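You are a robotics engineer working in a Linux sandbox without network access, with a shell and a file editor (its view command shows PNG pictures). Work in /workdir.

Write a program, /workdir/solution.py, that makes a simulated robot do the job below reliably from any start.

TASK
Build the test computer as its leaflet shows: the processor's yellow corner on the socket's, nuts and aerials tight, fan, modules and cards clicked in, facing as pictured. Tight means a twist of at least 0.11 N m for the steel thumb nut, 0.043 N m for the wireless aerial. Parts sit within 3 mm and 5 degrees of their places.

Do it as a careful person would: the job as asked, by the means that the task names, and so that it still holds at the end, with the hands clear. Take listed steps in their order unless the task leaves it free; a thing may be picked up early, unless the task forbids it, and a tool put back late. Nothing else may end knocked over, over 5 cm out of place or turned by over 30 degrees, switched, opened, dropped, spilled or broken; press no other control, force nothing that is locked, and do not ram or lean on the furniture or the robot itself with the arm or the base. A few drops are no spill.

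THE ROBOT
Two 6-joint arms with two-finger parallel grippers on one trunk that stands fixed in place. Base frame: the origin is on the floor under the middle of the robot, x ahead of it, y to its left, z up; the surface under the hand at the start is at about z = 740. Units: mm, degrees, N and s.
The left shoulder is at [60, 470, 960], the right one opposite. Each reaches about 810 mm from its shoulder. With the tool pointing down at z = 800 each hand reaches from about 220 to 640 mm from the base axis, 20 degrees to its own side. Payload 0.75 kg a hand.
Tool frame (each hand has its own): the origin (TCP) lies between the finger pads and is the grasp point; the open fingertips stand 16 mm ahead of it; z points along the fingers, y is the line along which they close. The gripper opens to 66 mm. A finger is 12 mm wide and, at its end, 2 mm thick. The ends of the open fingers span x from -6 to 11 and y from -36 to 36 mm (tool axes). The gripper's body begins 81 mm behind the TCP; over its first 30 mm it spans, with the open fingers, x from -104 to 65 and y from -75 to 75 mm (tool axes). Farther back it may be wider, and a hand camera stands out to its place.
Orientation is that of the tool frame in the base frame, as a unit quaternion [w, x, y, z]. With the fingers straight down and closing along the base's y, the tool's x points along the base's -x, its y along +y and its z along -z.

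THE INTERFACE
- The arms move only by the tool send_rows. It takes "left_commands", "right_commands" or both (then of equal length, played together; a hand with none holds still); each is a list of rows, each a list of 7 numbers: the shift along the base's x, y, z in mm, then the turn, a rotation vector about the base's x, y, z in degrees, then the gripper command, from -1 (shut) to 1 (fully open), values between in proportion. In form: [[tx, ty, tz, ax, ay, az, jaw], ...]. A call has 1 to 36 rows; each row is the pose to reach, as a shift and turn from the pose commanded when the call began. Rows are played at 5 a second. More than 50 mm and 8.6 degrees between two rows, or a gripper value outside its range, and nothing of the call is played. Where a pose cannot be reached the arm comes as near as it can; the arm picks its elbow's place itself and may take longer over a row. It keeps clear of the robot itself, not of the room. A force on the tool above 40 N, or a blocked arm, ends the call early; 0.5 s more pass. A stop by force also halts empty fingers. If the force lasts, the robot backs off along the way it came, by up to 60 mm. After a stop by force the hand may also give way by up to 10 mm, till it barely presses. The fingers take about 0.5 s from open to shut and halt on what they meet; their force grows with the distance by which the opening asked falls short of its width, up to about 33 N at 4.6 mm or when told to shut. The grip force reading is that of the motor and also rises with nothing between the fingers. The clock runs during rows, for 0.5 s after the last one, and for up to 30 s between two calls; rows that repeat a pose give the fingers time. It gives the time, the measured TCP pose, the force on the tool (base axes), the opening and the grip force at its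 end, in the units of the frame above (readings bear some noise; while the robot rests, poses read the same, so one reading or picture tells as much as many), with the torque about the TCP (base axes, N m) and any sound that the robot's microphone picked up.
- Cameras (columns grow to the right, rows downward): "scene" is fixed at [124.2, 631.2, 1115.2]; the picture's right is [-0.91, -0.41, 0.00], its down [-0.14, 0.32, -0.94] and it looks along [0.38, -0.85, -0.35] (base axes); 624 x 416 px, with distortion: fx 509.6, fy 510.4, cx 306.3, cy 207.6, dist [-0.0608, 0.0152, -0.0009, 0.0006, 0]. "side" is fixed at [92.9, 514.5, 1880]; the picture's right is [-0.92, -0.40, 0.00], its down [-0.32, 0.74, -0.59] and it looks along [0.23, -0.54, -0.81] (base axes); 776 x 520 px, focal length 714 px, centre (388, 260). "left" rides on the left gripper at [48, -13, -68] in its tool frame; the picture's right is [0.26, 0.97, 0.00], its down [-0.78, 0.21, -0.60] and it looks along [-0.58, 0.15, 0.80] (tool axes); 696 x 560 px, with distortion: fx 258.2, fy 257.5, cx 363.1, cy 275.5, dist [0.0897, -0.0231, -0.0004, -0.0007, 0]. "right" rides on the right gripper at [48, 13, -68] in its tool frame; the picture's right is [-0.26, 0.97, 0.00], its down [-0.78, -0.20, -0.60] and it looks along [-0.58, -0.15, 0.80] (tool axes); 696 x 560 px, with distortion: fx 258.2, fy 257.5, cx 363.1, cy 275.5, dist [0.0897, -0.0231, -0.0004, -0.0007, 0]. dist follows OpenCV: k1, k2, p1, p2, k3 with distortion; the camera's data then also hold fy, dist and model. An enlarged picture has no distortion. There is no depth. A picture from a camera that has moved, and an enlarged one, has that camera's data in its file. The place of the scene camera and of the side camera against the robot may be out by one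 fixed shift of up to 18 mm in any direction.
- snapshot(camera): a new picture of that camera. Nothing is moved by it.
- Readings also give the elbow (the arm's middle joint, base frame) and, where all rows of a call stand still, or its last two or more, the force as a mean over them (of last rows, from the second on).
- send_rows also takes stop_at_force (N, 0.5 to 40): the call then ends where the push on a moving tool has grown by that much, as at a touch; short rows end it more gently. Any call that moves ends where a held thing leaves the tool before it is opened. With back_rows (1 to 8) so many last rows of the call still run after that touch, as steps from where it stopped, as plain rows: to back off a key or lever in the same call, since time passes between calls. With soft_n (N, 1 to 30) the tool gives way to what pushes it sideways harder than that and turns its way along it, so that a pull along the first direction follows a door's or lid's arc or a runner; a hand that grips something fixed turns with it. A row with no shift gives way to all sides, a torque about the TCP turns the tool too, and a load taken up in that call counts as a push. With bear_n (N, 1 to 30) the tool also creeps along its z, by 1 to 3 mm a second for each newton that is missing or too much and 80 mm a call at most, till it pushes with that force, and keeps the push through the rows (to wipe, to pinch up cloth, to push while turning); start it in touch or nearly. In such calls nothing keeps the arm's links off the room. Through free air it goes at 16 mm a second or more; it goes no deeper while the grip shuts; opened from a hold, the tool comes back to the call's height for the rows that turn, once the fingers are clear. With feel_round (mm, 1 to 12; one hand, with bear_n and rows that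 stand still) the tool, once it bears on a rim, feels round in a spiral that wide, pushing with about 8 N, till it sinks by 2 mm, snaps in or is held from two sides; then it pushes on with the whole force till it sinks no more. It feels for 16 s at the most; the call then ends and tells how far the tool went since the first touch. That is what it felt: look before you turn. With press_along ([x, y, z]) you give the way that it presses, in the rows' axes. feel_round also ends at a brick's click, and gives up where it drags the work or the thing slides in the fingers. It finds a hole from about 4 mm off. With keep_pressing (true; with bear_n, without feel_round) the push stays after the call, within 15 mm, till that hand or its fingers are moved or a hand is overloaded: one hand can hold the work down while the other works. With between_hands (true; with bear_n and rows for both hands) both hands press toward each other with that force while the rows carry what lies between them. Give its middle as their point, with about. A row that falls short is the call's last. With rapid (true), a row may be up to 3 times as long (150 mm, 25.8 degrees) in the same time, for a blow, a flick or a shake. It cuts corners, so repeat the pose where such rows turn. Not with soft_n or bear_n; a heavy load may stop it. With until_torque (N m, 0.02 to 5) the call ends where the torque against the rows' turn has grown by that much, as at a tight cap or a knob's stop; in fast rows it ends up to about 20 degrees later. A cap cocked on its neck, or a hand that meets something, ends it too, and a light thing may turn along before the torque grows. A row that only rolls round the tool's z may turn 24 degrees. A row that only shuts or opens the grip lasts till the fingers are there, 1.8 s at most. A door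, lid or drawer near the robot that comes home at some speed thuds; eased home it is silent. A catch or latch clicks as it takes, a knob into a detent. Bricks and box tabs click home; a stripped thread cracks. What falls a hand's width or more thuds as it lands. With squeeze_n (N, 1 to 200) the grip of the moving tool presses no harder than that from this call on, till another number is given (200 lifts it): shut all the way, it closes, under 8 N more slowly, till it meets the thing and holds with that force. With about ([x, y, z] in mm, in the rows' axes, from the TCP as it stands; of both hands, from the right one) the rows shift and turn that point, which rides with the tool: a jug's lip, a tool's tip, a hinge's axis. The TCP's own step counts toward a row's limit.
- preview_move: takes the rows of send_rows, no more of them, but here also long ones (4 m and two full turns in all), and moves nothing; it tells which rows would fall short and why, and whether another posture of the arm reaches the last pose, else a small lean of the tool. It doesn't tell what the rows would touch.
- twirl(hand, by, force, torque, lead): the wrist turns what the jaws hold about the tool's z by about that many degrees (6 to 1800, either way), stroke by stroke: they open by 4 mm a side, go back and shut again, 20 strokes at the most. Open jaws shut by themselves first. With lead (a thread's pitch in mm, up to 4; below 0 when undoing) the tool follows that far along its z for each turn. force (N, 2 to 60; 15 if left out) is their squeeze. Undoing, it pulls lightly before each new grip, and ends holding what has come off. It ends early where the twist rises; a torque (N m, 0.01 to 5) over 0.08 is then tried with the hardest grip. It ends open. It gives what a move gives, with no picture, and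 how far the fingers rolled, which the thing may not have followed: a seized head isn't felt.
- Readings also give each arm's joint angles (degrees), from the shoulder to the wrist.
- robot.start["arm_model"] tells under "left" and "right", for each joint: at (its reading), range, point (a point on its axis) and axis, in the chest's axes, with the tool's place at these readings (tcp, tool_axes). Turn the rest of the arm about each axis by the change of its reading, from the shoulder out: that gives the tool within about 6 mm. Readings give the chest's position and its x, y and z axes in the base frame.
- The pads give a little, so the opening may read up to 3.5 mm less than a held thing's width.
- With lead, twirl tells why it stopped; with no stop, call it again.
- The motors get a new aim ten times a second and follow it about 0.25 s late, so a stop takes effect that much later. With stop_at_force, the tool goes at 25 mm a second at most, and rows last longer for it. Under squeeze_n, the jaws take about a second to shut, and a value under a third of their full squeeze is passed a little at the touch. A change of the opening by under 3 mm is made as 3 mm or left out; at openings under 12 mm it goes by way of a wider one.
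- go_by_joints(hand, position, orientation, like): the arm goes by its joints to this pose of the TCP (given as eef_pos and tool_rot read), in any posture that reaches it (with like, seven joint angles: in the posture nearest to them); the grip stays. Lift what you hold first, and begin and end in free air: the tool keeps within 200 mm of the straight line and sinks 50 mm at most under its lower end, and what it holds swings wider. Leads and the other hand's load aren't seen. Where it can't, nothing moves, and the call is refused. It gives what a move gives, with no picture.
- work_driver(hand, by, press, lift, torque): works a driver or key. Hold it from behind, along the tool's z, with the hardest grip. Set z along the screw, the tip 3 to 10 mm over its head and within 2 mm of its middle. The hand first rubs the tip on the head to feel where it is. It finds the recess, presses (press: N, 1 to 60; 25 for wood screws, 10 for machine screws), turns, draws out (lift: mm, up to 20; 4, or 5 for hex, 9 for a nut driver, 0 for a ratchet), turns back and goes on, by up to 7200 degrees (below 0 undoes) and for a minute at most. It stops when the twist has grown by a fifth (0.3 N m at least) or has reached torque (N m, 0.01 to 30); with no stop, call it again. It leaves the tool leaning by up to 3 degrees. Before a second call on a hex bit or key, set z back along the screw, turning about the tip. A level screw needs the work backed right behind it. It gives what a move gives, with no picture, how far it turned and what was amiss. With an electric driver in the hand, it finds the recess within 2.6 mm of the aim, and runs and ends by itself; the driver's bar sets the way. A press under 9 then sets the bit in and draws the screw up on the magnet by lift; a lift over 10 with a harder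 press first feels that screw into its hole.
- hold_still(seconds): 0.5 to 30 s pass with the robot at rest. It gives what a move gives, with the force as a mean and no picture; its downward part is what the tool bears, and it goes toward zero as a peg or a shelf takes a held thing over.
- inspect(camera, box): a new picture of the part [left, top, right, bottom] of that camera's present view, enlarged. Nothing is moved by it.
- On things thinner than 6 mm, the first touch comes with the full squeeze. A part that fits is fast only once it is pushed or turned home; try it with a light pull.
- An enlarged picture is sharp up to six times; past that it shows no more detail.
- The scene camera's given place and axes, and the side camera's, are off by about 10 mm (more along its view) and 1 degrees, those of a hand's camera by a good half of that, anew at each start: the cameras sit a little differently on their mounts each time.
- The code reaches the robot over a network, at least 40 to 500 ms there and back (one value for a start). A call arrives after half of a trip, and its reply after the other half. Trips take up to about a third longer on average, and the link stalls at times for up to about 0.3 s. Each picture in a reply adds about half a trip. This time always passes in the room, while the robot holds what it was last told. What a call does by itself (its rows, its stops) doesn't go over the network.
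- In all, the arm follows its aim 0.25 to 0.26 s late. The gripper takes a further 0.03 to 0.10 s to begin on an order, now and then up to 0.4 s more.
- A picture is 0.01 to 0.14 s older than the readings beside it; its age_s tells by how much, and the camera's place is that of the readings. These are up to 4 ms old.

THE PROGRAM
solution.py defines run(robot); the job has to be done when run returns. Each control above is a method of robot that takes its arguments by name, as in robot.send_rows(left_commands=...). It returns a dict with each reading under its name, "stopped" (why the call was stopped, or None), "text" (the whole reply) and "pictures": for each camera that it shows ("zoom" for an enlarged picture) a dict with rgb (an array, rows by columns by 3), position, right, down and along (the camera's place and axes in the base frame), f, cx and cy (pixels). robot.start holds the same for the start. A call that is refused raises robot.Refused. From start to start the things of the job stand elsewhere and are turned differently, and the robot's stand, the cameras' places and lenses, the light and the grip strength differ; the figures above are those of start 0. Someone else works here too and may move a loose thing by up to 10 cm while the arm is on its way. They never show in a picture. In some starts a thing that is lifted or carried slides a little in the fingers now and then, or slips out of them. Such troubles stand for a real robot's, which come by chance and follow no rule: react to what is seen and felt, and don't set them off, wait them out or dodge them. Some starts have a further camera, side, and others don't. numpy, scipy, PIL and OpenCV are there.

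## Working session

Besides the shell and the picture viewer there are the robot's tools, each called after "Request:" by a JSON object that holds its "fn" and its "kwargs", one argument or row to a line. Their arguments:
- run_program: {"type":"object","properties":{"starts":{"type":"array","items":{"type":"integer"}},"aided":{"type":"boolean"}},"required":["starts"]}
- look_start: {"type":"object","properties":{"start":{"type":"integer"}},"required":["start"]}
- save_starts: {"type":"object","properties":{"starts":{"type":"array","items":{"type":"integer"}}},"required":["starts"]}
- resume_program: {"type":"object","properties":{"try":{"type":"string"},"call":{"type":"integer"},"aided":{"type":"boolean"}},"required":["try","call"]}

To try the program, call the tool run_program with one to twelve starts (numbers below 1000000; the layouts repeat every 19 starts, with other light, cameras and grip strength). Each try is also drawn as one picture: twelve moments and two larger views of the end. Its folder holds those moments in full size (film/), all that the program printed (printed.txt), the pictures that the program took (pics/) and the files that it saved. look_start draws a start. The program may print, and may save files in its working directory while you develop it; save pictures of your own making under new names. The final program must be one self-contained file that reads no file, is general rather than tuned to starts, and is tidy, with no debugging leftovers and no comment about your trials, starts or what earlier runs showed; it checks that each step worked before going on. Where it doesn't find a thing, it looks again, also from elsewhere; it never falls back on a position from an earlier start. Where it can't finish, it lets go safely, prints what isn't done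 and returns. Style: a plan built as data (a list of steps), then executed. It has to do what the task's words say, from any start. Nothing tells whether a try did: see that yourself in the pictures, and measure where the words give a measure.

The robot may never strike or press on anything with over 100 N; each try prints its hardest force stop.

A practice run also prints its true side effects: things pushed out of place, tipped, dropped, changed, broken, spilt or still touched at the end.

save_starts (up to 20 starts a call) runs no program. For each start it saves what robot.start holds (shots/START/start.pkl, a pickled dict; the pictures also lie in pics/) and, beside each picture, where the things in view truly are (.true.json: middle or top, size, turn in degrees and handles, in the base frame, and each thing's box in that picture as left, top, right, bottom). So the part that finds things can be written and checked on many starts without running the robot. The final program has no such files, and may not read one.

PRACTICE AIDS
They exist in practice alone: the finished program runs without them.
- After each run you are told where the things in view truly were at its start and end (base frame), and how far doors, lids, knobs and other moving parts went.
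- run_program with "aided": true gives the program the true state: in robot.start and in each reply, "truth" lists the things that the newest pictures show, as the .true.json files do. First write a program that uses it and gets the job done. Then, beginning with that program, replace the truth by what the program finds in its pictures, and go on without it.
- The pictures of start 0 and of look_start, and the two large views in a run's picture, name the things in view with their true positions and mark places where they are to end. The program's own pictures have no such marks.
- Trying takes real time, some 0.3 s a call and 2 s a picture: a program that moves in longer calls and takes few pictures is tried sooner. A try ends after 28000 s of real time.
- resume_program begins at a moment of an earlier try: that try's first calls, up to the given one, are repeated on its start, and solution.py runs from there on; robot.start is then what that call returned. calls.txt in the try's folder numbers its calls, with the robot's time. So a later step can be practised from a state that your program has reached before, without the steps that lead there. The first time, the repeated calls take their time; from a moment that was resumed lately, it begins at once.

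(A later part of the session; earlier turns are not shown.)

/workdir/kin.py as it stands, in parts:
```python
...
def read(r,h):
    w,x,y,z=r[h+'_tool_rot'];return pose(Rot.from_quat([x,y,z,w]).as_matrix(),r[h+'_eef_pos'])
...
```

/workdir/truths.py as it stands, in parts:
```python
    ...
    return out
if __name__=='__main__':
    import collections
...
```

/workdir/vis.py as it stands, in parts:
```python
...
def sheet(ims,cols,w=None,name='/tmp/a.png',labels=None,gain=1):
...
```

View /tmp/a.png

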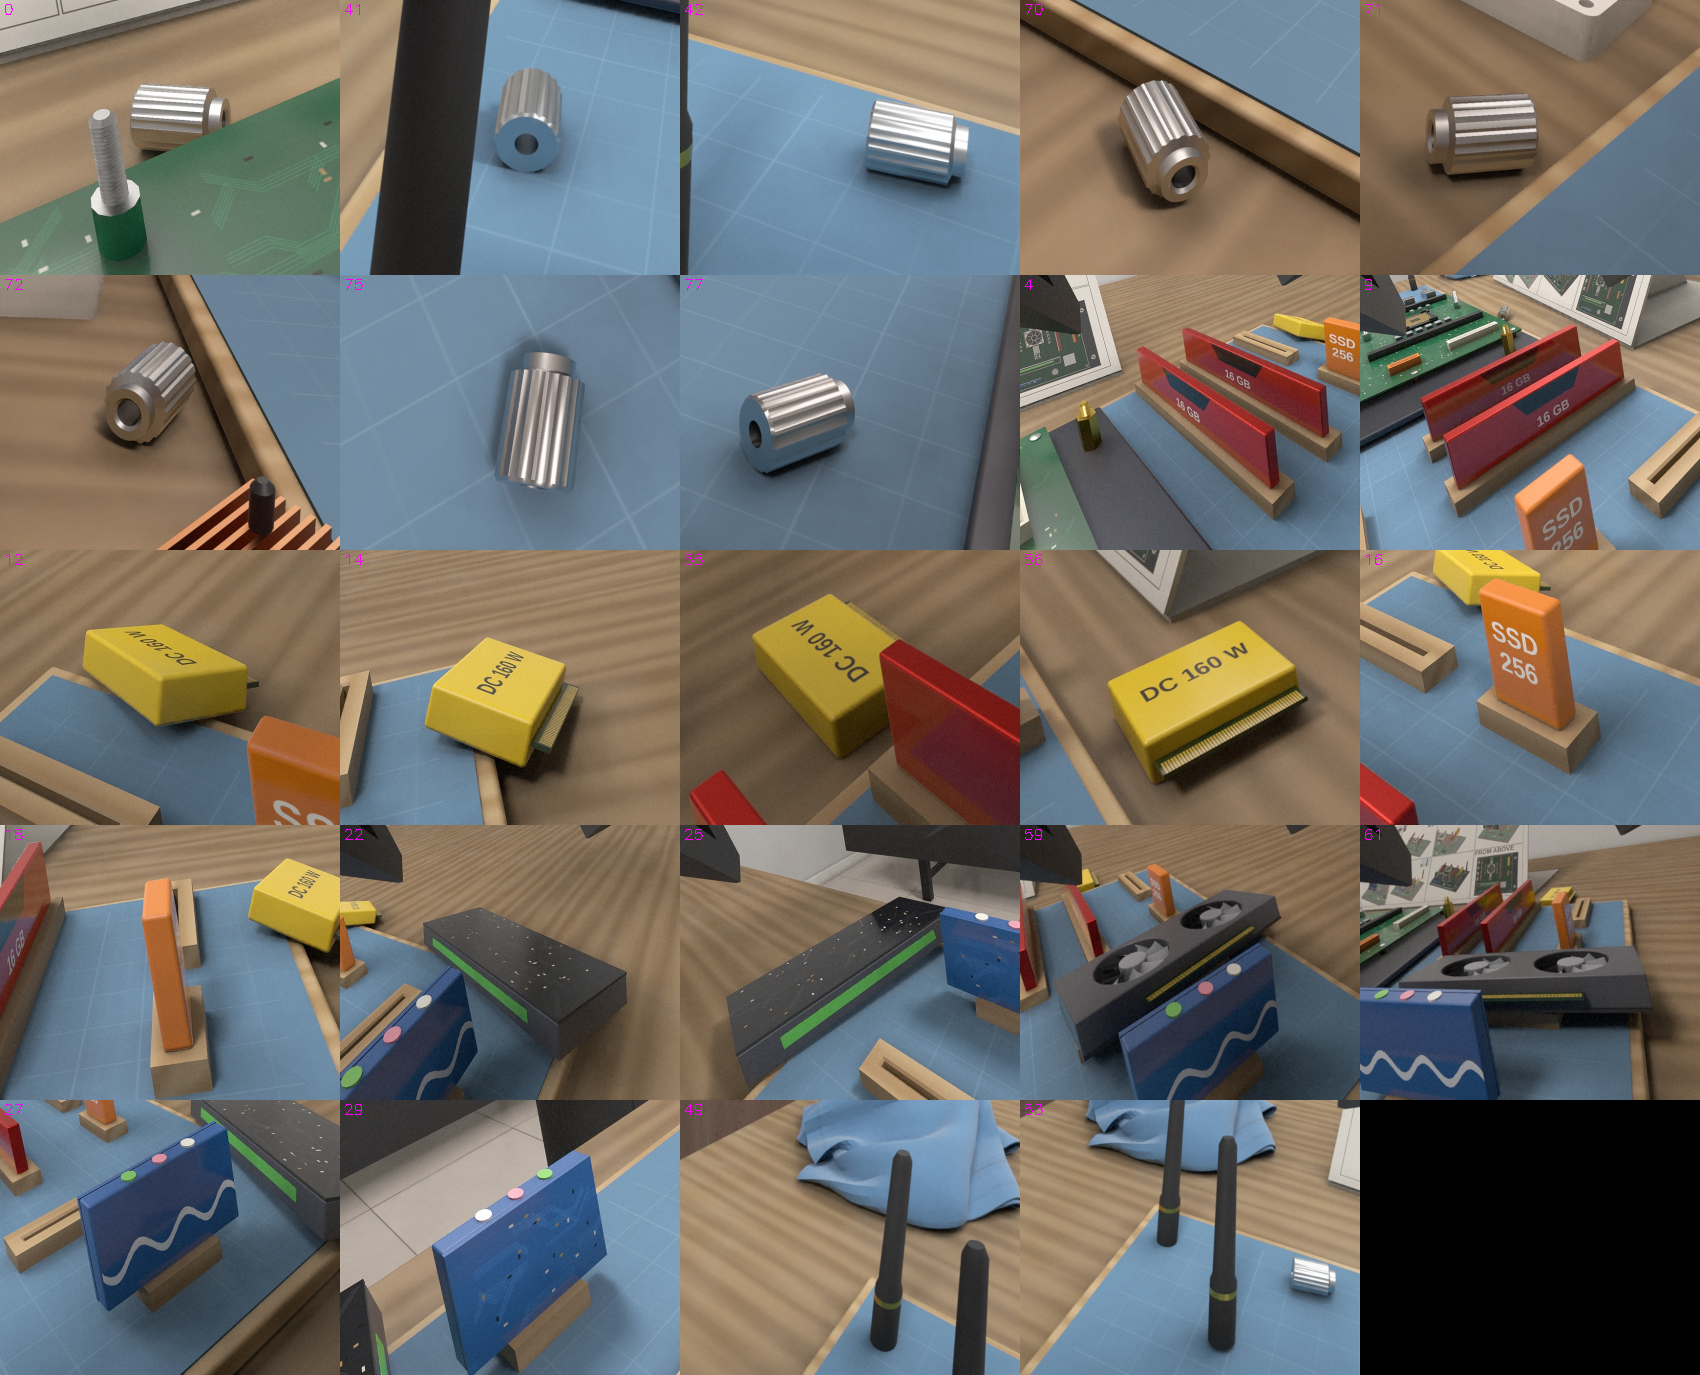

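```bash
cd /workdir
mkdir -p src; cat > src/a_geom.py <<'E'
import itertools

import cv2
import numpy as np
from scipy.spatial import cKDTree
from scipy.spatial.transform import Rotation

norm = np.linalg.norm


# ---------------------------------------------------------------- geometry

def turn(vector):
    """Rotation matrix of a rotation vector in degrees."""
    return cv2.Rodrigues(np.radians(np.asarray(vector, float)))[0]


def turn_of(matrix):
    """Rotation vector in degrees of the rotation in a matrix or pose."""
    return np.degrees(cv2.Rodrigues(np.ascontiguousarray(matrix[:3, :3]))[0].ravel())


def rx(angle):
    return turn([angle, 0, 0])


def ry(angle):
    return turn([0, angle, 0])


def rz(angle):
    return turn([0, 0, angle])


def pose(place=(0, 0, 0), rotation=None):
    result = np.eye(4)
    result[:3, 3] = place
    if rotation is not None:
        result[:3, :3] = rotation
    return result


def inverse(frame):
    return pose(-frame[:3, :3].T @ frame[:3, 3], frame[:3, :3].T)


def carry(frame, points):
    """Points given in a frame, in that frame's parent."""
    return np.asarray(points, float) @ frame[:3, :3].T + frame[:3, 3]


def shifted(frame, shift):
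    return pose(frame[:3, 3] + shift, frame[:3, :3])


def nudged(frame, step):
    """The frame shifted by step[:3] and turned by step[3:] about its own origin, in its parent's axes."""
    return pose(frame[:3, 3] + step[:3], turn(step[3:]) @ frame[:3, :3])


def offset(start, end):
    """The step by which nudged() takes one frame to the other."""
    return np.r_[end[:3, 3] - start[:3, 3], turn_of(end[:3, :3] @ start[:3, :3].T)]


def apart(one, other):
    """Distance and angle between two frames."""
    step = offset(one, other)
    return norm(step[:3]), norm(step[3:])


def unit(vectors):
    vectors = np.asarray(vectors, float)
    return vectors / np.maximum(norm(vectors, axis=-1, keepdims=True), 1e-9)


def square(matrix):
    """The rotation nearest to a matrix."""
    u, _, v = np.linalg.svd(matrix)
    return u @ v
E
cat > src/b_shape.py <<'E'
from a_geom import *


# ---------------------------------------------------------------- shapes

def box(x, y, size_x, size_y, low, high, colour=None):
    return np.array([x, y, (low + high) / 2, size_x / 2, size_y / 2, (high - low) / 2, 0]), colour


def rod(x, y, diameter, low, high, colour=None):
    return np.array([x, y, (low + high) / 2, diameter / 2, diameter / 2, (high - low) / 2, 1]), colour


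def patch(axis, level, corners, colour=None, side=1):
    """A flat mark on the face across an axis; the corners give the two other coordinates."""
    return np.insert(np.array(corners, float), axis, level, axis=1), side * np.eye(3)[axis], colour


def oblong(u, v, size_u, size_v):
    return [(u + a * size_u / 2, v + b * size_v / 2) for a, b in ((-1, -1), (1, -1), (1, 1), (-1, 1))]


def ring(u, v, diameter):
    angles = np.linspace(0, 2 * np.pi, int(np.clip(2.5 * diameter, 14, 48)), endpoint=False)
    return np.c_[u + diameter / 2 * np.cos(angles), v + diameter / 2 * np.sin(angles)]


def depth_in(solids, points):
    """Signed distance of each point to each solid (negative inside)."""
    local = np.abs(points[:, None] - solids[:, :3])
    beyond = local - solids[:, 3:6]
    rods = solids[:, 6] > 0
    if rods.any():
        beyond[:, rods, 0] = np.hypot(local[:, rods, 0], local[:, rods, 1]) - solids[rods, 3]
        beyond[:, rods, 1] = -1e3
    return norm(np.maximum(beyond, 0), axis=2) + np.minimum(beyond.max(2), 0)


def hides(solids, eye, points, margin=-0.25):
    """Which points the solids, grown by a margin, hide from the eye."""
    ray = eye - points
    ray = np.where(np.abs(ray) < 1e-6, 1e-6, ray)[:, None].astype(np.float32)
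    start = (points[:, None] - solids[:, :3]).astype(np.float32)
    half = np.maximum(solids[:, 3:6] + margin, 0.01).astype(np.float32)
    middle, width = -start / ray, half / np.abs(ray)
    enter, leave = middle - width, middle + width
    rods = solids[:, 6] > 0
    if rods.any():
        flat, across = start[:, rods, :2], ray[..., :2]
        length = (across ** 2).sum(2)
        nearest = -(flat * across).sum(2) / length
        chord = half[rods, 0] ** 2 - ((flat + nearest[..., None] * across) ** 2).sum(2)
        chord = np.sign(chord) * np.sqrt(np.abs(chord) / length)
        enter[:, rods, 0], leave[:, rods, 0] = nearest - chord, nearest + chord
    return (np.maximum(enter.max(2), 0) < np.minimum(leave.min(2), 1)).any(1)


class Shape:
    """Boxes and upright rods with flat marks on them, sampled along their edges and over their faces."""

    def __init__(self, solids, marks=(), spacing=2.5, rounding=0.0):
        self.solids = np.array([solid for solid, _ in solids])
        self.spacing, self.rounding = spacing, rounding
        self.low = (self.solids[:, :3] - self.solids[:, 3:6]).min(0)
        self.high = (self.solids[:, :3] + self.solids[:, 3:6]).max(0)
        self.middle, self.radius = (self.low + self.high) / 2, norm(self.high - self.low) / 2
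        edges, faces, self.flanks = [], [], []
        for solid, colour in solids:
            (self._add_rod if solid[6] else self._add_box)(solid[:3], solid[3:6], colour, edges, faces)
        self.points = np.vstack([face[0] for face in faces])
        self.normals = np.vstack([np.broadcast_to(face[1], face[0].shape) for face in faces])
        self.colours = np.concatenate([[face[2] or ""] * len(face[0]) for face in faces]).astype("U8")
        for corners, normal, colour in marks:
            self._add_mark(corners, normal, colour, edges)
        outside = depth_in(self.solids, self.points + 0.3 * self.normals).min(1) > 0
        self.points, self.normals, self.colours = self.points[outside], self.normals[outside], self.colours[outside]
        self.edges = np.vstack(edges)
        self.skin = np.vstack([self.points, self.edges[:, 0]])

    def _line(self, start, end, one, other):
        """Rows of point, direction and the normals of the two faces that meet there."""
        count = max(1, int(round(norm(end - start) / self.spacing)))
        points = start + np.outer((np.arange(count) + 0.5) / count, end - start)
        return np.stack(np.broadcast_arrays(points, unit(end - start), one, other), 1)

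    def _spread(self, half):
        count = max(1, int(round(half / self.spacing)))
        return ((np.arange(count) + 0.5) / count * 2 - 1) * half

    def _add_box(self, middle, half, colour, edges, faces):
        for axis in range(3):
            along, one, other = np.roll(np.eye(3), -axis, 0)
            for a, b in itertools.product((-1, 1), repeat=2):
                corner = middle + (a * one + b * other) * half
                edges.append(self._line(corner - along * half, corner + along * half, a * one, b * other))
            grid = np.array([u * one + v * other for u in self._spread(half @ one) for v in self._spread(half @ other)])
            faces += [(middle + side * along * half + grid, side * along, colour) for side in (-1, 1)]

    def _add_rod(self, middle, half, colour, edges, faces):
        up = np.array([0, 0, 1.0])
        out = np.insert(unit(ring(0, 0, 2 * half[0])), 2, 0, axis=1)
        for side in (-1, 1):
            end = middle + side * up * half
            edges.append(np.stack(np.broadcast_arrays(end + out * half[0], np.cross(up, out), out, side * up), 1))
            faces.append((end + out[::3] * half[0] * 0.7, side * up, colour))
        faces += [(middle + level * up + out[::2] * half[0], out[::2], colour) for level in self._spread(half[2])]
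        self.flanks.append((self._line(middle - up * half, middle + up * half, up, up), half[0]))

    def _add_mark(self, corners, normal, colour, edges):
        edges += [self._line(a, b, normal, normal) for a, b in zip(corners, np.roll(corners, -1, 0))]
        inward = np.cross(normal, np.roll(corners, -1, 0) - corners)
        inward *= np.sign((corners.mean(0) - corners[0]) @ inward[0])
        on_face = np.abs((self.points - corners[0]) @ normal) < 0.8
        within = (((self.points[:, None] - corners) * unit(inward)).sum(2) > -1).all(1)
        keep = ~(on_face & within)
        inner = corners.mean(0) + np.concatenate([(corners - corners.mean(0))[::1 + len(corners) // 8] * share
                                                  for share in (0.3, 0.6)])
        self.points = np.vstack([self.points[keep], inner])
        self.normals = np.vstack([self.normals[keep], np.broadcast_to(normal, inner.shape)])
        self.colours = np.concatenate([self.colours[keep], [colour or ""] * len(inner)])

    def outline(self, eye):
        """Points and directions of the edges that an eye sees, and which of them lie on the silhouette."""
        edges = [self.edges]
        for line, radius in self.flanks:
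            toward = (eye - line[0, 0]) * [1, 1, 0]
            share = radius / max(norm(toward), radius + 1e-3)
            for side in (-1, 1):
                out = unit(toward) * share + side * np.cross([0, 0, 1], unit(toward)) * np.sqrt(1 - share ** 2)
                edges.append(np.stack(np.broadcast_arrays(line[:, 0] + radius * out, line[:, 1],
                                                          unit(toward), -unit(toward)), 1))
        points, along, one, other = np.vstack(edges).transpose(1, 0, 2)
        ray = unit(eye - points)
        facing = np.stack([(one * ray).sum(1), (other * ray).sum(1)])
        rim = facing.min(0) < 0.02
        seen = facing.max(0) > 0.03
        seen[seen] = ~hides(self.solids, eye, points[seen])
        if self.rounding:
            out = unit(np.cross(along, ray))
            out *= np.sign((out * (one + other)).sum(1, keepdims=True))
            corner = np.abs((one * other).sum(1, keepdims=True)) < 0.5
            points = points + corner * self.rounding * (np.where(rim[:, None], out, unit(one + other)) - one - other)
        return points[seen], along[seen], rim[seen]
E
cat > src/c_view.py <<'E'
from b_shape import *


# ---------------------------------------------------------------- pictures and fitting

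def sample(image, pixels):
    pixels = np.asarray(pixels, np.float32)
    flat = pixels.reshape(-1, 2)
    padded = np.resize(flat, (-(-len(flat) // 1024), 1024, 2))
    values = cv2.remap(image, padded, None, cv2.INTER_LINEAR, borderMode=cv2.BORDER_REPLICATE)
    return values.reshape(-1, *image.shape[2:])[:len(flat)].reshape(*pixels.shape[:-1], *image.shape[2:])


class View:
    """A picture with its lens, the pose of its camera and the pixels that the fingers leave free."""

    def __init__(self, picture, camera):
        self.camera = camera
        self.rgb = picture["rgb"]
        self.focal = np.array([picture["f"], picture.get("fy", picture["f"])], float)
        self.centre = np.array([picture["cx"], picture["cy"]], float)
        self.lens = np.array(picture.get("dist", np.zeros(5)), float)
        self.size = np.array(self.rgb.shape[1::-1])
        self.free = np.ones(self.rgb.shape[:2], np.float32)
        self.smooth = cv2.GaussianBlur(self.rgb.astype(np.float32), (0, 0), 0.7)

    def pixels(self, local):
        """Pixels of points that are given in the camera's frame."""
        depth = np.maximum(local[..., 2], 1e-3)
        x, y = local[..., 0] / depth, local[..., 1] / depth
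        if self.lens.any():
            k1, k2, p1, p2, k3 = self.lens
            r = np.minimum(x * x + y * y, 3.2)
            grow = 1 + r * (k1 + r * (k2 + r * k3))
            x, y = (x * grow + 2 * p1 * x * y + p2 * (r + 2 * x * x), y * grow + p1 * (r + 2 * y * y) + 2 * p2 * x * y)
        return np.clip(np.stack([x, y], -1) * self.focal + self.centre, -1e4, 1e4)

    def project(self, points):
        return self.pixels(carry(inverse(self.camera), points))

    def rays(self, pixels):
        """Directions, in the world, in which pixels look."""
        flat = (np.asarray(pixels, float).reshape(-1, 2) - self.centre) / self.focal
        guess = flat.copy()
        for _ in range(12 if self.lens.any() else 0):
            guess += 0.9 * (flat - (self.pixels(np.c_[guess, np.ones(len(guess))]) - self.centre) / self.focal)
        return unit(np.c_[guess, np.ones(len(guess))]) @ self.camera[:3, :3].T

    def on_level(self, pixels, level):
        rays = self.rays(pixels)
        return self.camera[:3, 3] + rays * ((level - self.camera[2, 3]) / np.minimum(rays[:, 2], -1e-3))[:, None]

    def shows(self, pixels, border=3):
        inside = ((pixels >= border) & (pixels < self.size - 1 - border)).all(-1)
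        return inside & (sample(self.free, pixels) > 0.9) if inside.any() else inside

    def slopes(self, frame, points):
        """Pixels of a frame's points, and how they move as the frame is nudged."""
        to_camera = inverse(self.camera)
        lever = points @ frame[:3, :3].T
        local = carry(to_camera, lever + frame[:3, 3])
        pixels = self.pixels(local)
        by_shift = np.stack([self.pixels(local + 0.01 * axis) - pixels for axis in to_camera[:3, :3].T], -1) / 0.01
        return pixels, np.concatenate([by_shift, np.radians(np.cross(lever[:, None], by_shift))], -1)


class Edges:
    """The steps in brightness or colour that lie across a shape's edges in one view."""

    def __init__(self, view, shape, frame, reach, others=()):
        eye = view.camera[:3, 3]
        points, along, rim = shape.outline(carry(inverse(frame), eye))
        world = carry(frame, points)
        pixels = view.project(world)
        tangent = view.project(world + 0.1 * along @ frame[:3, :3].T) - pixels
        scale = view.focal[0] / norm(world - eye, axis=1)
        keep = view.shows(pixels) & (norm(tangent, axis=1) > 0.025 * scale)
        for solids, place in others:
            if keep.any():
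                back = inverse(place)
                keep[keep] = ~hides(solids, carry(back, eye), carry(back, world[keep]))
        self.view, self.points, self.rim, self.pixels = view, points[keep], rim[keep], pixels[keep]
        self.count = keep.sum()
        if not self.count:
            return
        self.scale = np.median(scale[keep])
        tangent = unit(tangent[keep])
        self.normals = tangent[:, ::-1] * [1, -1]
        self.weights = self._uncrowded(tangent)
        span = np.ceil(np.clip(reach * self.scale, 2, 60)) + 2
        steps = np.arange(-span, span + 0.1, 0.5)
        line = self.pixels[:, None] + steps[:, None] * self.normals[:, None]
        wide = np.clip(0.3 * shape.spacing * self.scale, 0.7, 2.5)
        profile = sum(sample(view.smooth, line + side * wide * tangent[:, None]) for side in (-1, 0, 1)) / 3
        rise = np.sqrt(((profile[:, 3:] - profile[:, :-3]) ** 2).mean(2))
        before, here, after = rise[:, :-2], rise[:, 1:-1], rise[:, 2:]
        peak = (here > before) & (here >= after) & view.shows(line[:, 2:-3], 1)
        self.places = steps[2:-3] + 0.25 + 0.25 * (before - after) / np.minimum(before + after - 2 * here, -1e-6)
        contrast = np.maximum(here - 1.2, 0) / (2.5 + 0.03 * profile[:, 2:-3].mean(2))
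        self.strength = peak * contrast / (1 + contrast)

    def _uncrowded(self, tangent):
        """Less weight for edges that run too close beside each other to be told apart."""
        weights = np.ones(self.count)
        one, other = cKDTree(self.pixels).query_pairs(6, output_type="ndarray").T
        across = np.abs(((self.pixels[one] - self.pixels[other]) * self.normals[one]).sum(1))
        close = (across > 0.6) & (across < 3) & (np.abs((tangent[one] * tangent[other]).sum(1)) > 0.97)
        weights[one[close]] = weights[other[close]] = 0.25
        return weights

    def match(self, frame, spread):
        """For each edge point: the way to its likeliest step, that step's worth, and the point's slopes."""
        pixels, slopes = self.view.slopes(frame, self.points)
        way = self.places - ((pixels - self.pixels) * self.normals).sum(1, keepdims=True)
        worth = self.strength * np.exp(-0.5 * (way / max(spread * self.scale, 0.9)) ** 2)
        best = np.arange(self.count), worth.argmax(1)
        return way[best], worth[best], (slopes * self.normals[..., None]).sum(1)
E
cat > dev.py <<'E'
import sys,pickle;sys.path[:0]=['/workdir/src','/workdir']
from c_view import *
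from vis import sheet
np.set_printoptions(precision=2,suppress=True,linewidth=170)
def campose(c): return pose(c['position'],square(np.stack([c['right'],c['down'],c['along']],1)))
def draw(v,items,k=2,gain=1.3,crop=None):
    im=np.ascontiguousarray(cv2.resize((255*(v.rgb/255.)**(1/gain)).astype(np.uint8),None,fx=k,fy=k,interpolation=cv2.INTER_CUBIC));allp=[]
    for sh,X in items:
        P,_,_=sh.outline(carry(inverse(X),v.camera[:3,3]));u=(v.project(carry(X,P))+.5)*k-.5;allp.append(u)
        for p in u: cv2.circle(im,(int(p[0]*16),int(p[1]*16)),14,(255,0,255),-1,cv2.LINE_AA,4)
    if crop is not None:
        u=np.vstack(allp);c=(u.min(0)+u.max(0))/2;h=max((u.max(0)-u.min(0))*[.5,.625])*crop
        im=cv2.getRectSubPix(im,(int(2*min(h,900)),int(1.6*min(h,900))),(float(c[0]),float(c[1])))
    return im
def vortho(v,x0,x1,y0,y1,z,s):
    X,Y=np.meshgrid(x1-np.arange(int((x1-x0)*s))/s,y1-np.arange(int((y1-y0)*s))/s,indexing='ij')
    return sample(v.rgb,v.project(np.stack([X,Y,np.full_like(X,z)],-1)))
E
python3 - <<'E'
from dev import *
px=lambda u,v:np.array([580-v/4,40-u/4])
a,b=px(1085,122),px(1049,1028);A,B=np.array([115,-110.]),np.array([-115,-110.])
c=lambda p:p[0]+1j*p[1]
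k=(c(A)-c(B))/(c(a)-c(b));print(abs(k),np.degrees(np.angle(k)))
def f(u,v):
    z=k*(c(px(u,v))-c(a))+c(A);return np.round([z.real,z.imag],1)
for n,p in dict(left=(78,760),r1=(740,681),r1b=(773,683),r1c=(765,125),r2=(193,658),r2b=(225,659),pa=(228,783),pb=(610,805),sa=(392,494),sb=(585,503),s1=(484,645),s2=(503,163),wa=(960,410),wb=(1000,412),wc=(968,180),oa=(951,644),ob=(993,646),oc=(957,525),ca=(768,905),cb=(905,912),cc=(775,772),coin=(632,922),c1=(315,517),c6=(325,272),k1=(662,533),k6=(670,292),p1=(78,645),p1b=(135,585),p2=(140,520),p3=(148,365),sc1=(1057,144),sc2=(1038,571),sc3=(1019,999),sc4=(110,532),ant=(1105,910),ant2=(1130,262)).items():print(n,f(*p),end='; ')
Ts,use,M=pickle.load(open('data/ts1.pkl','rb'));s=abs(k);R=rz(np.degrees(np.angle(k)))
def g(p): return np.r_[A,22]+s*(np.asarray(p)-np.r_[a,762])@R.T
pickle.dump(({i:pose(g(Ts[i][:3,3]),R@Ts[i][:3,:3]) for i in use},g(np.c_[M,np.full(len(M),762)])),open('data/ts2.pkl','wb'))
E
```

```text
1.014651848753234 2.2754564382542033
left [-56.9 138.8]; r1 [-30.2 -28.2]; r1b [-30.3 -36.6]; r1c [111.  -28.9]; r2 [-29.8 110.7]; r2b [-29.8 102.6]; pa [-61.2 100.6]; pb [-62.9   3.5]; sa [13.7 61.9]; sb [13.4 12.9]; s1 [-23.6  37.1]; s2 [98.7 37.1]; wa [ 40.7 -81.2]; wb [ 40.6 -91.4]; wc [ 99.1 -80.9]; oa [-18.7 -81.3]; ob [-18.7 -92. ]; oc [ 11.6 -81.6]; ca [-86.7 -37.5]; cb [-87.  -72.3]; cc [-52.9 -38. ]; coin [-92.3  -3.2]; c1 [ 7.1 81.2]; c6 [69.3 81.1]; k1 [ 6.6 -6.9]; k6 [67.7 -6.5]; p1 [-27.7 140. ]; p1b [-11.9 126.1]; p2 [  4.6 125.5]; p3 [ 44. 125.]; sc1 [ 109.1 -103.1]; sc2 [   0.7 -102.6]; sc3 [-108.  -102.1]; sc4 [  1.3 133. ]; ant [ -84.5 -123. ]; ant2 [  80.  -122.8]; 
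```

```bash
cd /workdir; cat >> dev.py <<'E'
class Wire(Shape):
    def _spread(self,half): return np.zeros(1)
def pfit(make,par,views,fixed=(),reach=3,rounds=(2,1.2,.8,.5,.3,.3),frames=None,freeposes=False,verbose=True):
    """fit shape parameters; frames: per-view pose of shape (free if freeposes)"""
    par=dict(par);names=[k for k in par if k not in fixed]
    frames=frames or [np.eye(4)]*len(views)
    for sp in rounds:
        sh=make(par);pert=[make({**par,k:par[k]+.01}) for k in names];n=len(names)
        H=np.eye(n)*.05;g=np.zeros(n);st=[];keep=[]
        for vi,v in enumerate(views):
            X=frames[vi];e=Edges(v,sh,X,sp*2.5)
            if e.count<10: keep.append(None);continue
            way,w,J6=e.match(X,sp);w=w*e.weights/(1+(way/max(.6,.4*sp*e.scale))**2);eye=carry(inverse(X),v.camera[:3,3]);J=np.zeros((e.count,n))
            for j,p in enumerate(pert):
                Q=p.outline(eye)[0];d,i=cKDTree(Q).query(e.points)
                J[:,j]=np.where(d<.05,((v.project(carry(X,Q[i]))-e.pixels)*e.normals).sum(1)/.01,0)
            A=J.T@(J*w[:,None]);b=J.T@(w*way)
            if freeposes:
                C=np.linalg.inv(J6.T@(J6*w[:,None])+np.eye(6)*.01);B=J.T@(J6*w[:,None]);c=J6.T@(w*way);A=A-B@C@B.T;b=b-B@C@c;keep.append((C,B,c))
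            H+=A;g+=b;st.append((w.sum()/e.weights.sum(),np.sqrt((w*way**2).sum()/w.sum())))
        d=np.linalg.solve(H,g)
        for k,x in zip(names,d):par[k]+=x
        if freeposes:
            for vi,k in enumerate(keep):
                if k: frames[vi]=nudged(frames[vi],k[0]@(k[2]-k[1].T@d))
    sd=np.sqrt(np.diag(np.linalg.inv(H)))
    if verbose: print(np.mean(st,0),' '.join(f'{k}={par[k]:.2f}'+(f'(±{s:.1f})' if s>.15 else '') for k,s in zip(names,sd)))
    return par,frames
E
cat > fitboard.py <<'E'
from dev import *
L=pickle.load(open('data/board0.pkl','rb'));Ts,M=pickle.load(open('data/ts2.pkl','rb'))
def slot(p,n,ax):
    x,y,l,w,h,gl,gw=[p[n+k] for k in ('x','y','l','w','h','gl','gw')]
    return box(x,y,*((l,w) if ax==0 else (w,l)),22,h),patch(2,h,oblong(x,y,*((gl,gw) if ax==0 else (gw,gl))))
def make(p):
    S=[box(p['px'],p['py'],p['pl'],p['pw'],12,p['ph']),box(p['bx'],p['by'],p['bl'],p['bw'],p['blo'],22)];K=[]
    for n,ax in (('r',0),('R',0),('g',1),('s',1),('o',0),('y',0)):
        a,b=slot(p,n,ax);S.append(a);K.append(b)
    S+=[box(p['cx'],p['cy'],p['cs'],p['cs'],22,p['ch']),box(p['hx'],p['hy'],p['hl'],p['hw'],22,p['hh']),rod(p['bax'],p['bay'],p['bad'],22,p['bah'])]
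    K+=[patch(2,p['ch'],oblong(p['cx'],p['cy'],p['cg'],p['cg'])),patch(2,p['ch'],oblong(p['cx'],p['cy'],p['ci'],p['ci']))]
    for s in (-1,1): S+=[rod(p['tx']+s*p['ts'],p['ty'],p['tD'],22,p['tH']),rod(p['tx']+s*p['ts'],p['ty'],p['td'],p['tH'],p['th'])]
    for x in (p['a1'],p['a2']): S+=[rod(x,p['ay'],p['aD'],p['ph'],p['aH']),rod(x,p['ay'],p['ad'],p['aH'],p['ah'])]
    for i in range(6): S+=[rod(p['kx']+(i-2.5)*p['kp'],p['ky'],p['kd'],22,p['kh']),box(p['qx']+(i-2.5)*p['qp'],p['qy'],p['qd'],p['qd'],22,p['qh'])]
    for i in range(4): S+=[box(p[f'u{i}'],p['uy'],p['ul'],p['uw'],22,p['uh'])]
    return Wire(S,K,spacing=2)
par=dict(px=0,py=0,pl=240,pw=290,ph=18,bx=0,by=14.5,bl=230,bw=249,blo=20.4,cx=38,cy=37.3,cs=49,ch=26,cg=36,ci=13,hx=-70,hy=-55,hl=34,hw=35,hh=32,bax=-92.3,bay=-3.2,bad=19,bah=26,
 tx=37.6,ts=61,ty=37.1,tD=9,tH=36,td=5,th=55,a1=-85,a2=80,ay=-125,aD=12,aH=42,ad=6,ah=50,kx=38,kp=12.3,ky=81.2,kd=7,kh=32,qx=37.3,qp=12.2,qy=-6.7,qd=8,qh=28,uy=133,ul=16,uw=15,uh=38,u0=-20,u1=14,u2=52,u3=88)
for n,v in dict(r=(38,-32.4,136,8.2,30,128,2.5),R=(38,106.7,136,8.2,30,128,2.5),g=(-58,52,97,9,32,90,2.5),s=(-100,88,36,9,32,28,2.5),o=(-4,-86.6,29.5,10,30,22,2.5),y=(68,-86.3,55,10,32,48,2.5)).items():
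    par.update({n+k:x for k,x in zip(('x','y','l','w','h','gl','gw'),v)})
V=[View(c,Ts[i]) for i in Ts for c in [L[i]['pic']]+L[i]['zooms']]
if __name__=='__main__':
    sh=make(par)
    sheet([draw(V[i],[(sh,np.eye(4))],1.2) for i in (1,13,17,33)],2)
E
python3 fitboard.py
```

```text
(no output)
```

View /tmp/a.png

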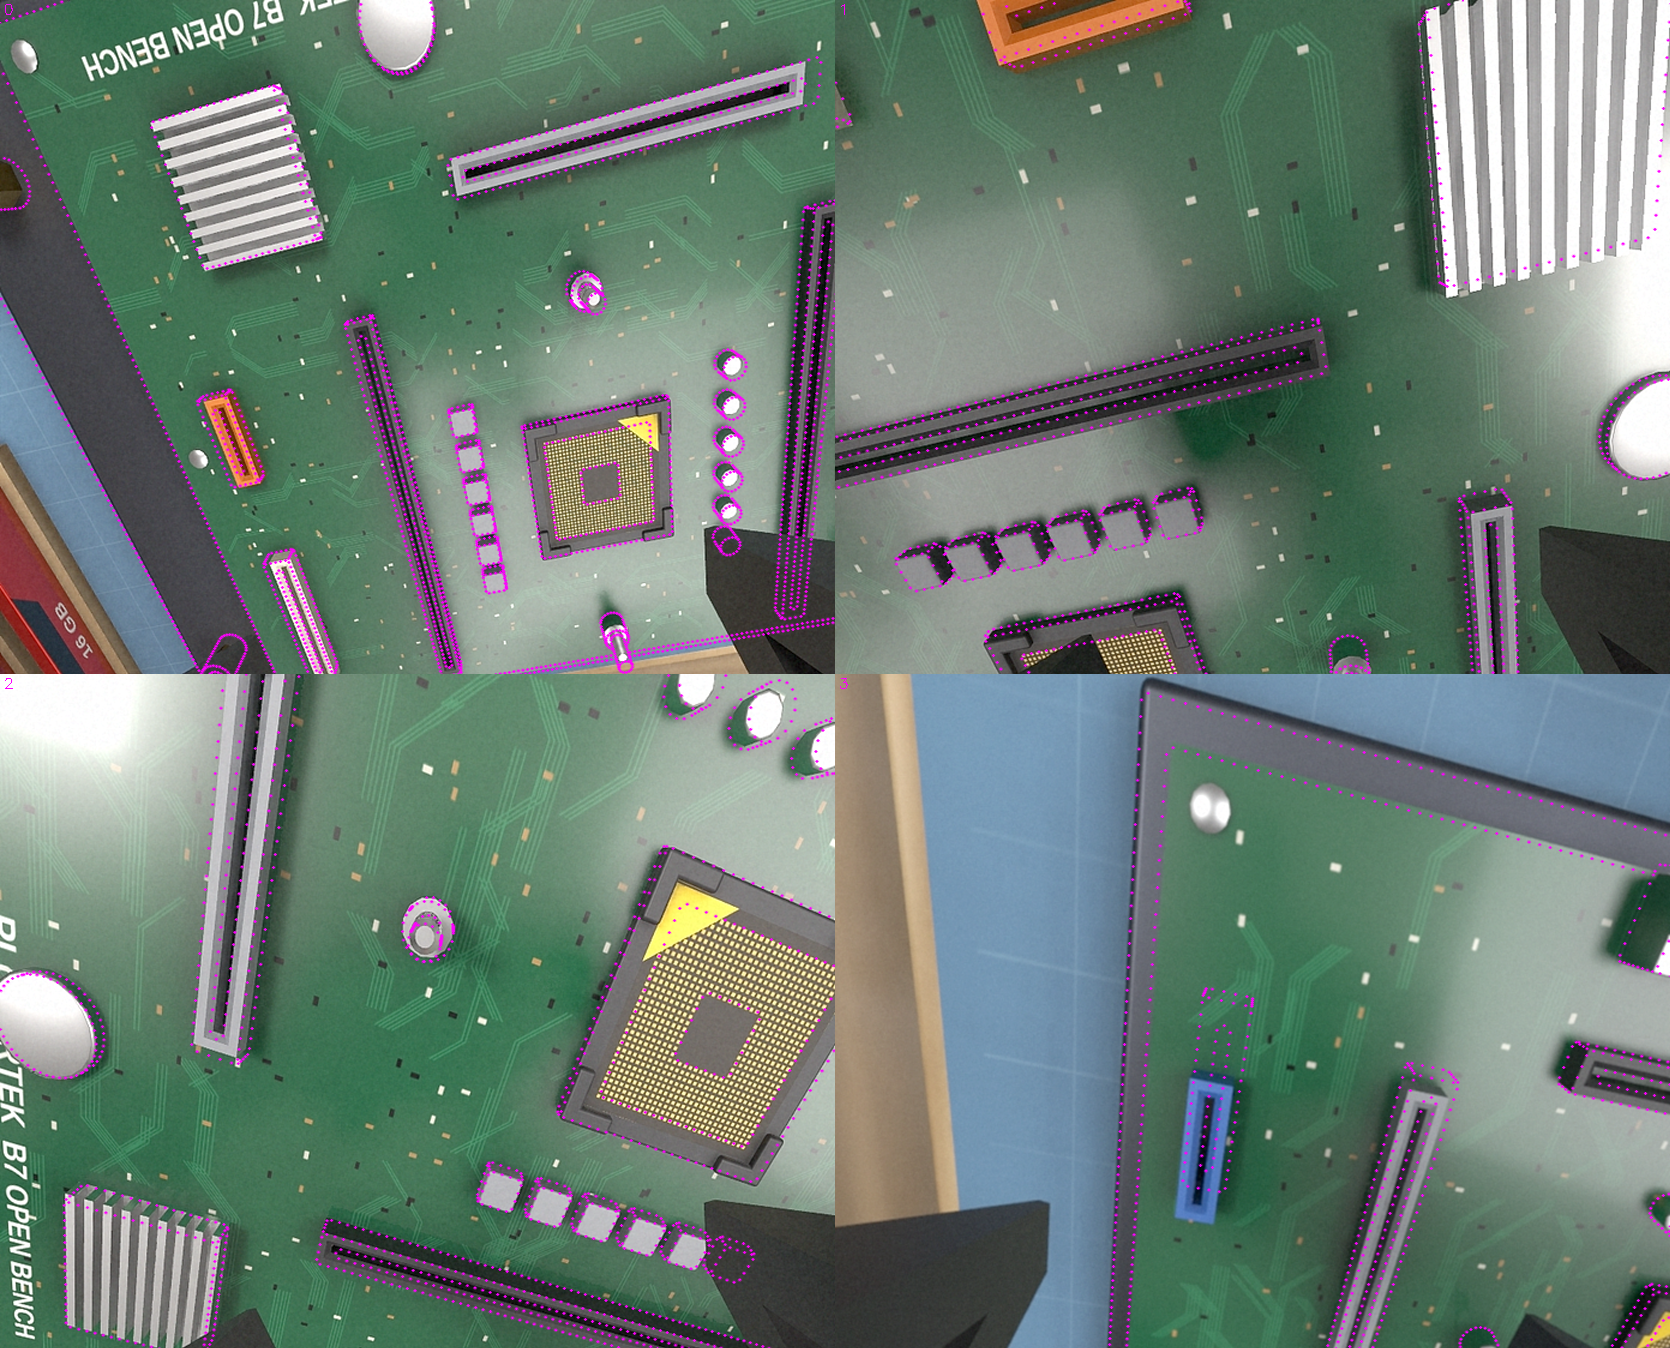

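```bash
cd /workdir; cat > fb2.py <<'E'
from fitboard import *
par.update(sy=76,sl=30,sx=-100.5,gy=50,gl=94,ggl=88,sgl=24,ay=-124)
par,fr=pfit(make,par,V,fixed=('blo',),rounds=(1.2,1,.8,.5,.4,.3,.25))
pickle.dump(par,open('data/boardpar.pkl','wb'))
E
time python3 fb2.py
```

```text
Still running in the background as job /tmp/bash_jobs.1000/d2b024b0f4e8 (pid 1474).
```

```bash
cd /workdir; kill -- -$(cat /tmp/bash_jobs.1000/d2b024b0f4e8/pid); python3 - <<'E'
s=open('dev.py').read()
s=s.replace("""            for j,p in enumerate(pert):
                Q=p.outline(eye)[0];d,i=cKDTree(Q).query(e.points)
                J[:,j]=np.where(d<.05,((v.project(carry(X,Q[i]))-e.pixels)*e.normals).sum(1)/.01,0)
""","""            real=b_shape.hides;b_shape.hides=lambda s,e,p:np.zeros(len(p),bool)
            Q0=sh.outline(eye)[0];i0=cKDTree(Q0).query(e.points)[1]
            for j,p in enumerate(pert):
                Q=p.outline(eye)[0];i=i0 if len(Q)==len(Q0) else cKDTree(Q).query(e.points)[1]
                dq=Q[i]-e.points;dq[norm(dq,axis=1)>.05]=0
                J[:,j]=(J6[:,:3]*(dq@X[:3,:3].T)).sum(1)/.01
            b_shape.hides=real
""").replace("from vis import sheet","from vis import sheet\nimport b_shape")
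open('dev.py','w').write(s)
E
export OMP_NUM_THREADS=1; time timeout 500 python3 fb2.py
```

```text
[0.32 0.4 ] px=-0.09 py=-0.11 pl=240.47 pw=290.68 ph=17.70 bx=0.66 by=15.06 bl=230.73 bw=249.28 cx=37.56 cy=37.24 cs=48.76 ch=26.23 cg=36.45 ci=13.00(±4.5) hx=-69.90 hy=-55.07 hl=34.55 hw=35.24 hh=31.34 bax=-92.97 bay=-3.19 bad=19.33 bah=25.88 tx=37.64 ts=61.38 ty=37.40 tD=8.92 tH=36.01 td=5.03 th=54.93 a1=-85.23 a2=80.31 ay=-124.02 aD=11.76 aH=41.84 ad=5.97 ah=50.06 kx=37.76 kp=12.27 ky=81.22 kd=5.92 kh=31.64 qx=37.38 qp=12.25 qy=-6.58 qd=7.90 qh=27.95 uy=133.05 ul=16.12 uw=15.39 uh=36.60 u0=-19.57 u1=14.56 u2=52.11 u3=88.09 rx=37.41 ry=-32.12 rl=135.64(±0.2) rw=8.40 rh=30.00 rgl=126.71(±0.4) rgw=1.95 Rx=37.96 Ry=106.87 Rl=136.04(±0.2) Rw=8.47 Rh=30.14 Rgl=128.25(±0.6) Rgw=2.35 gx=-58.15 gy=50.10 gl=93.69 gw=8.86 gh=31.82 ggl=87.46(±0.2) ggw=3.19 sx=-100.68 sy=76.02 sl=30.03 sw=9.37 sh=31.99 sgl=24.09(±0.4) sgw=2.86 ox=-3.73 oy=-86.43 ol=29.45 ow=11.16 oh=30.26 ogl=22.64(±0.4) ogw=2.05 yx=68.38 yy=-86.20 yl=55.31(±0.2) yw=10.19 yh=31.36 ygl=48.55(±0.5) ygw=2.22bash: kill: (-1474) - No such process

real	1m19.759s
user	1m19.248s
sys	0m0.380s
```

```bash
cd /workdir; cat > src/d_fit.py <<'E'
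from c_view import *


def trust(shift, angle):
    """Information matrix of a pose that is known to so many millimetres and degrees."""
    return np.diag(1 / np.r_[np.broadcast_to(shift, 3), np.broadcast_to(angle, 3)] ** 2.0)


def fit(shape, frame, views, spreads=(3, 2, 1.2, 0.7, 0.4), prior=None, others=()):
    """Moves a shape till its edges lie on those in the views; gives frame, edge support and information."""
    aim, belief = prior or (frame, trust(30, 30))
    support, information = 0.0, belief
    for spread in spreads:
        found = [edges for edges in (Edges(view, shape, frame, 2.5 * spread, others) for view in views) if edges.count]
        for _ in range(3 if found else 0):
            information, pull, worths = belief.copy(), belief @ offset(frame, aim), []
            for edges in found:
                way, worth, slopes = edges.match(frame, spread)
                noise = max(0.5, 0.35 * spread * edges.scale)
                weight = edges.weights * worth / (noise ** 2 + way ** 2) * 0.3
                information += slopes.T @ (slopes * weight[:, None])
                pull += slopes.T @ (weight * way)
                worths.append(worth)
            frame = nudged(frame, np.linalg.solve(information, pull))
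            support = np.concatenate(worths).mean()
    return frame, support, information
E
cat > src/e_specks.py <<'E'
from d_fit import *
PCB = 22.0


def specks_in(view, margin):
    """Pixels of the small bright marks on the level of the circuit board."""
    density = 2.5
    x, y = np.meshgrid(np.arange(-118 - margin, 118 + margin, 1 / density),
                       np.arange(-112 - margin, 142 + margin, 1 / density))
    plane = np.stack([x, y, np.full_like(x, PCB)], -1)
    pixels = view.project(plane).astype(np.float32)
    red = cv2.remap(view.smooth[..., 0], pixels, None, cv2.INTER_LINEAR)
    bump = cv2.GaussianBlur(red, (0, 0), 1.3) - cv2.GaussianBlur(red, (0, 0), 3.2)
    rows, columns = np.nonzero(((bump == cv2.dilate(bump, np.ones((9, 9)))) & (bump > 3.5))[8:-8, 8:-8])
    ray = plane[rows + 8, columns + 8] - view.camera[:3, 3]
    sharp = (ray ** 2).sum(1) < 2.2 * view.focal[0] * np.abs(ray[:, 2])
    sharp &= view.shows(pixels[rows + 8, columns + 8], 5)
    rows, columns = rows[sharp], columns[sharp]
    window = np.lib.stride_tricks.sliding_window_view(red, (17, 17))[rows, columns]
    down, right = np.mgrid[-8:9, -8:9]
    radius = np.hypot(down, right)
    border = window[:, (radius > 6.5) & (radius < 8.3)]
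    ground = np.median(border, 1)
    height = window[:, 8, 8] - ground
    alone = (np.percentile(np.abs(border - ground[:, None]), 88, axis=1) < 0.27 * height) & (height > 10)
    mass = np.maximum(window - (ground + 0.35 * height)[:, None, None], 0)[alone] * (radius < 6)
    shift = np.stack([(mass * right).sum((1, 2)), (mass * down).sum((1, 2)), np.zeros(len(mass))], 1)
    return view.project(plane[rows + 8, columns + 8][alone] + shift / mass.sum((1, 2))[:, None] / density)


def settle_on_specks(view, pixels, frame, belief, gates):
    """Fits the board's frame to the specks that lie within each gate in turn."""
    aim, pairs = frame, np.zeros(0, int)
    for gate in gates:
        expected, slopes = view.slopes(frame, SPECKS)
        scale = view.focal[0] / norm(carry(frame, SPECKS) - view.camera[:3, 3], axis=1)
        gap, nearest = cKDTree(pixels).query(expected)
        pairs = np.nonzero(gap < np.maximum(gate * scale, 0.9))[0]
        miss = pixels[nearest[pairs]] - expected[pairs]
        weight = np.repeat(1 / (np.maximum(0.2, 0.2 * gate * scale[pairs]) ** 2 + 0.5 * (miss ** 2).sum(1)), 2)
        slopes = slopes[pairs].reshape(-1, 6)
        information = belief + slopes.T @ (slopes * weight[:, None])
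        pull = belief @ offset(frame, aim) + slopes.T @ (weight * miss.ravel())
        frame = nudged(frame, np.linalg.solve(information, pull))
    return frame, len(pairs), information


def board_by_specks(view, shift, angle, tries=150):
    """Where the board seems to lie if the camera is out by about so much; None where too few specks agree."""
    pixels = specks_in(view, min(2.5 * shift, 120))
    if len(pixels) < 7:
        return None
    eye, random, best = view.camera[:3, 3], np.random.default_rng(0), (None, 0, None)
    rays = view.rays(pixels)
    for attempt in range(tries):
        wobble = random.normal(size=4) * min(1, attempt / 15)
        swing = turn(wobble[:3] * angle)
        tipped = rays @ swing.T
        lifted = eye + [0, 0, wobble[3] * min(shift, 12)]
        spots = (lifted + tipped * ((PCB - lifted[2]) / np.minimum(tipped[:, 2:], -0.05)))[:, :2]
        votes = (SPECKS[:, None, :2] - spots).reshape(-1, 2)
        votes = votes[norm(votes, axis=1) < 3 * shift + 4 * angle]
        if len(votes) < 7:
            continue
        slide = votes[cKDTree(votes).query_ball_point(votes, 1.8, return_length=True).argmax()]
        camera = pose(lifted + np.r_[slide, 0], swing @ view.camera[:3, :3])
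        result = settle_on_specks(view, pixels, view.camera @ inverse(camera), trust(20, 5),
                                  (2.5, 2.5, 2, 1.5, 1, 0.6, 0.4))
        best = max(best, result, key=lambda found: found[1])
        if best[1] >= max(9, min(0.5 * len(pixels), 22)):
            break
    return best if best[1] >= 9 else None
E
cat > mapspecks.py <<'E'
from dev import *
import e_specks as E
Ts,M=pickle.load(open('data/ts2.pkl','rb'));E.SPECKS=M
import time
out=[]
for fn,org in (('board0',(440,-120,740)),('parts0',(440,-120,740)),('parts2',(440,-20,740))):
    L=pickle.load(open(f'data/{fn}.pkl','rb'))
    for i,l in enumerate(L):
        T=shifted(campose(l['pic']),-np.array(org,float));v=View(l['pic'],T);t=time.time()
        r=E.board_by_specks(v,12,3,60)
        if r:
            C=inverse(r[0])@T;out.append((fn,i,C));print(fn,i,l['h'],r[1],offset(T,C),round(time.time()-t,1))
pickle.dump(out,open('data/loc.pkl','wb'))
E
export OMP_NUM_THREADS=1; time python3 mapspecks.py
```

```text
board0 0 right 87 [-8.19 -2.44  2.72 -0.22 -1.62  2.38] 0.1
board0 1 right 84 [-8.18 -2.3   1.42 -0.27 -1.58  2.54] 0.1
board0 2 right 51 [-9.51 -4.3   0.55 -0.32 -1.49  2.77] 0.1
board0 3 right 54 [-7.64 -4.41  0.86 -0.61 -1.62  2.6 ] 0.1
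board0 4 right 90 [-6.31 -2.48  1.15 -0.02 -1.71  2.5 ] 0.1
board0 5 right 65 [-5.54 -5.21  0.2  -0.49 -2.08  2.48] 0.1
board0 6 right 78 [ 1.58 -4.64  1.65  0.29 -2.06  2.68] 0.0
board0 7 right 74 [ 1.47 -6.5   1.74  0.13 -2.05  2.77] 0.1
board0 8 right 83 [-8.68  4.78  2.07  0.03 -1.1   2.62] 0.0
board0 9 right 65 [ 4.23  3.04  3.01  0.92 -1.8   2.65] 0.1
board0 10 right 59 [-8.47 -6.82 -2.53 -0.65 -2.27  2.51] 0.1
board0 11 right 25 [-7.03 -5.85 -2.63 -0.84 -2.56  2.21] 0.1
board0 12 right 44 [-16.28  -1.17  -3.01  -0.87  -0.16   3.2 ] 0.0
board0 13 right 26 [ -6.89 -11.38  -3.22  -0.11  -0.33   3.12] 0.1
board0 14 right 16 [-14.59  -3.05  -2.82  -1.1   -0.39   3.14] 0.0
board0 15 right 26 [-6.64 -6.62 -2.55 -0.21 -2.81  2.1 ] 0.1
board0 16 left 55 [-5.99  0.24 -4.84 -0.68 -2.39 -3.57] 0.1
board0 17 left 67 [-3.27 -1.05 -4.63 -1.57 -2.09 -3.6 ] 0.1
board0 18 left 31 [-5.12 -0.46 -4.78 -0.28 -3.45 -3.14] 0.1
board0 19 left 12 [-9.25  2.42 -5.02 -1.1  -1.79 -3.94] 0.0
board0 20 left 9 [-5.21  6.87 -6.3  -1.25 -2.3  -3.96] 0.1
board0 21 left 13 [-4.16  4.21 -3.86 -0.58 -1.92 -3.8 ] 0.0
board0 22 left 9 [-5.89  4.65 -4.13  0.22 -3.53 -3.15] 0.0
parts0 0 right 36 [-13.28   3.05  -3.08  -1.26  -0.17   2.83] 0.1
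parts0 1 right 15 [ -4.81 -11.96  -4.68  -0.76  -0.73   2.73] 0.0
parts0 2 right 18 [-8.81 -7.99 -4.26 -1.33 -2.53  1.8 ] 0.0
parts0 3 right 29 [-5.66 -8.15  1.79 -1.04 -1.85  2.5 ] 0.0
parts0 4 right 11 [-15.7    1.81  -3.84  -0.92   0.62   2.93] 0.1
parts0 7 right 27 [-6.44 -9.15  1.98 -1.16 -1.74  2.49] 0.0
parts0 31 left 22 [-5.92  3.68 -5.07 -1.33 -2.15 -3.79] 0.0
parts0 44 left 29 [-3.8   3.19 -4.08 -0.88 -2.18 -3.73] 0.1
parts0 46 left 13 [-11.26  12.44  -3.56   4.71  -1.11  -1.15] 0.1
parts0 51 left 34 [-1.02  4.28 -2.75 -0.35 -2.31 -3.46] 0.1
parts2 20 left 34 [  5.05   6.99 -10.52   1.22  -0.14  -2.1 ] 0.0
parts2 22 left 19 [ 4.8   1.99 -9.2   0.32 -0.5  -2.89] 0.0
real	0m6.210s
user	0m4.967s
sys	0m1.044s
```

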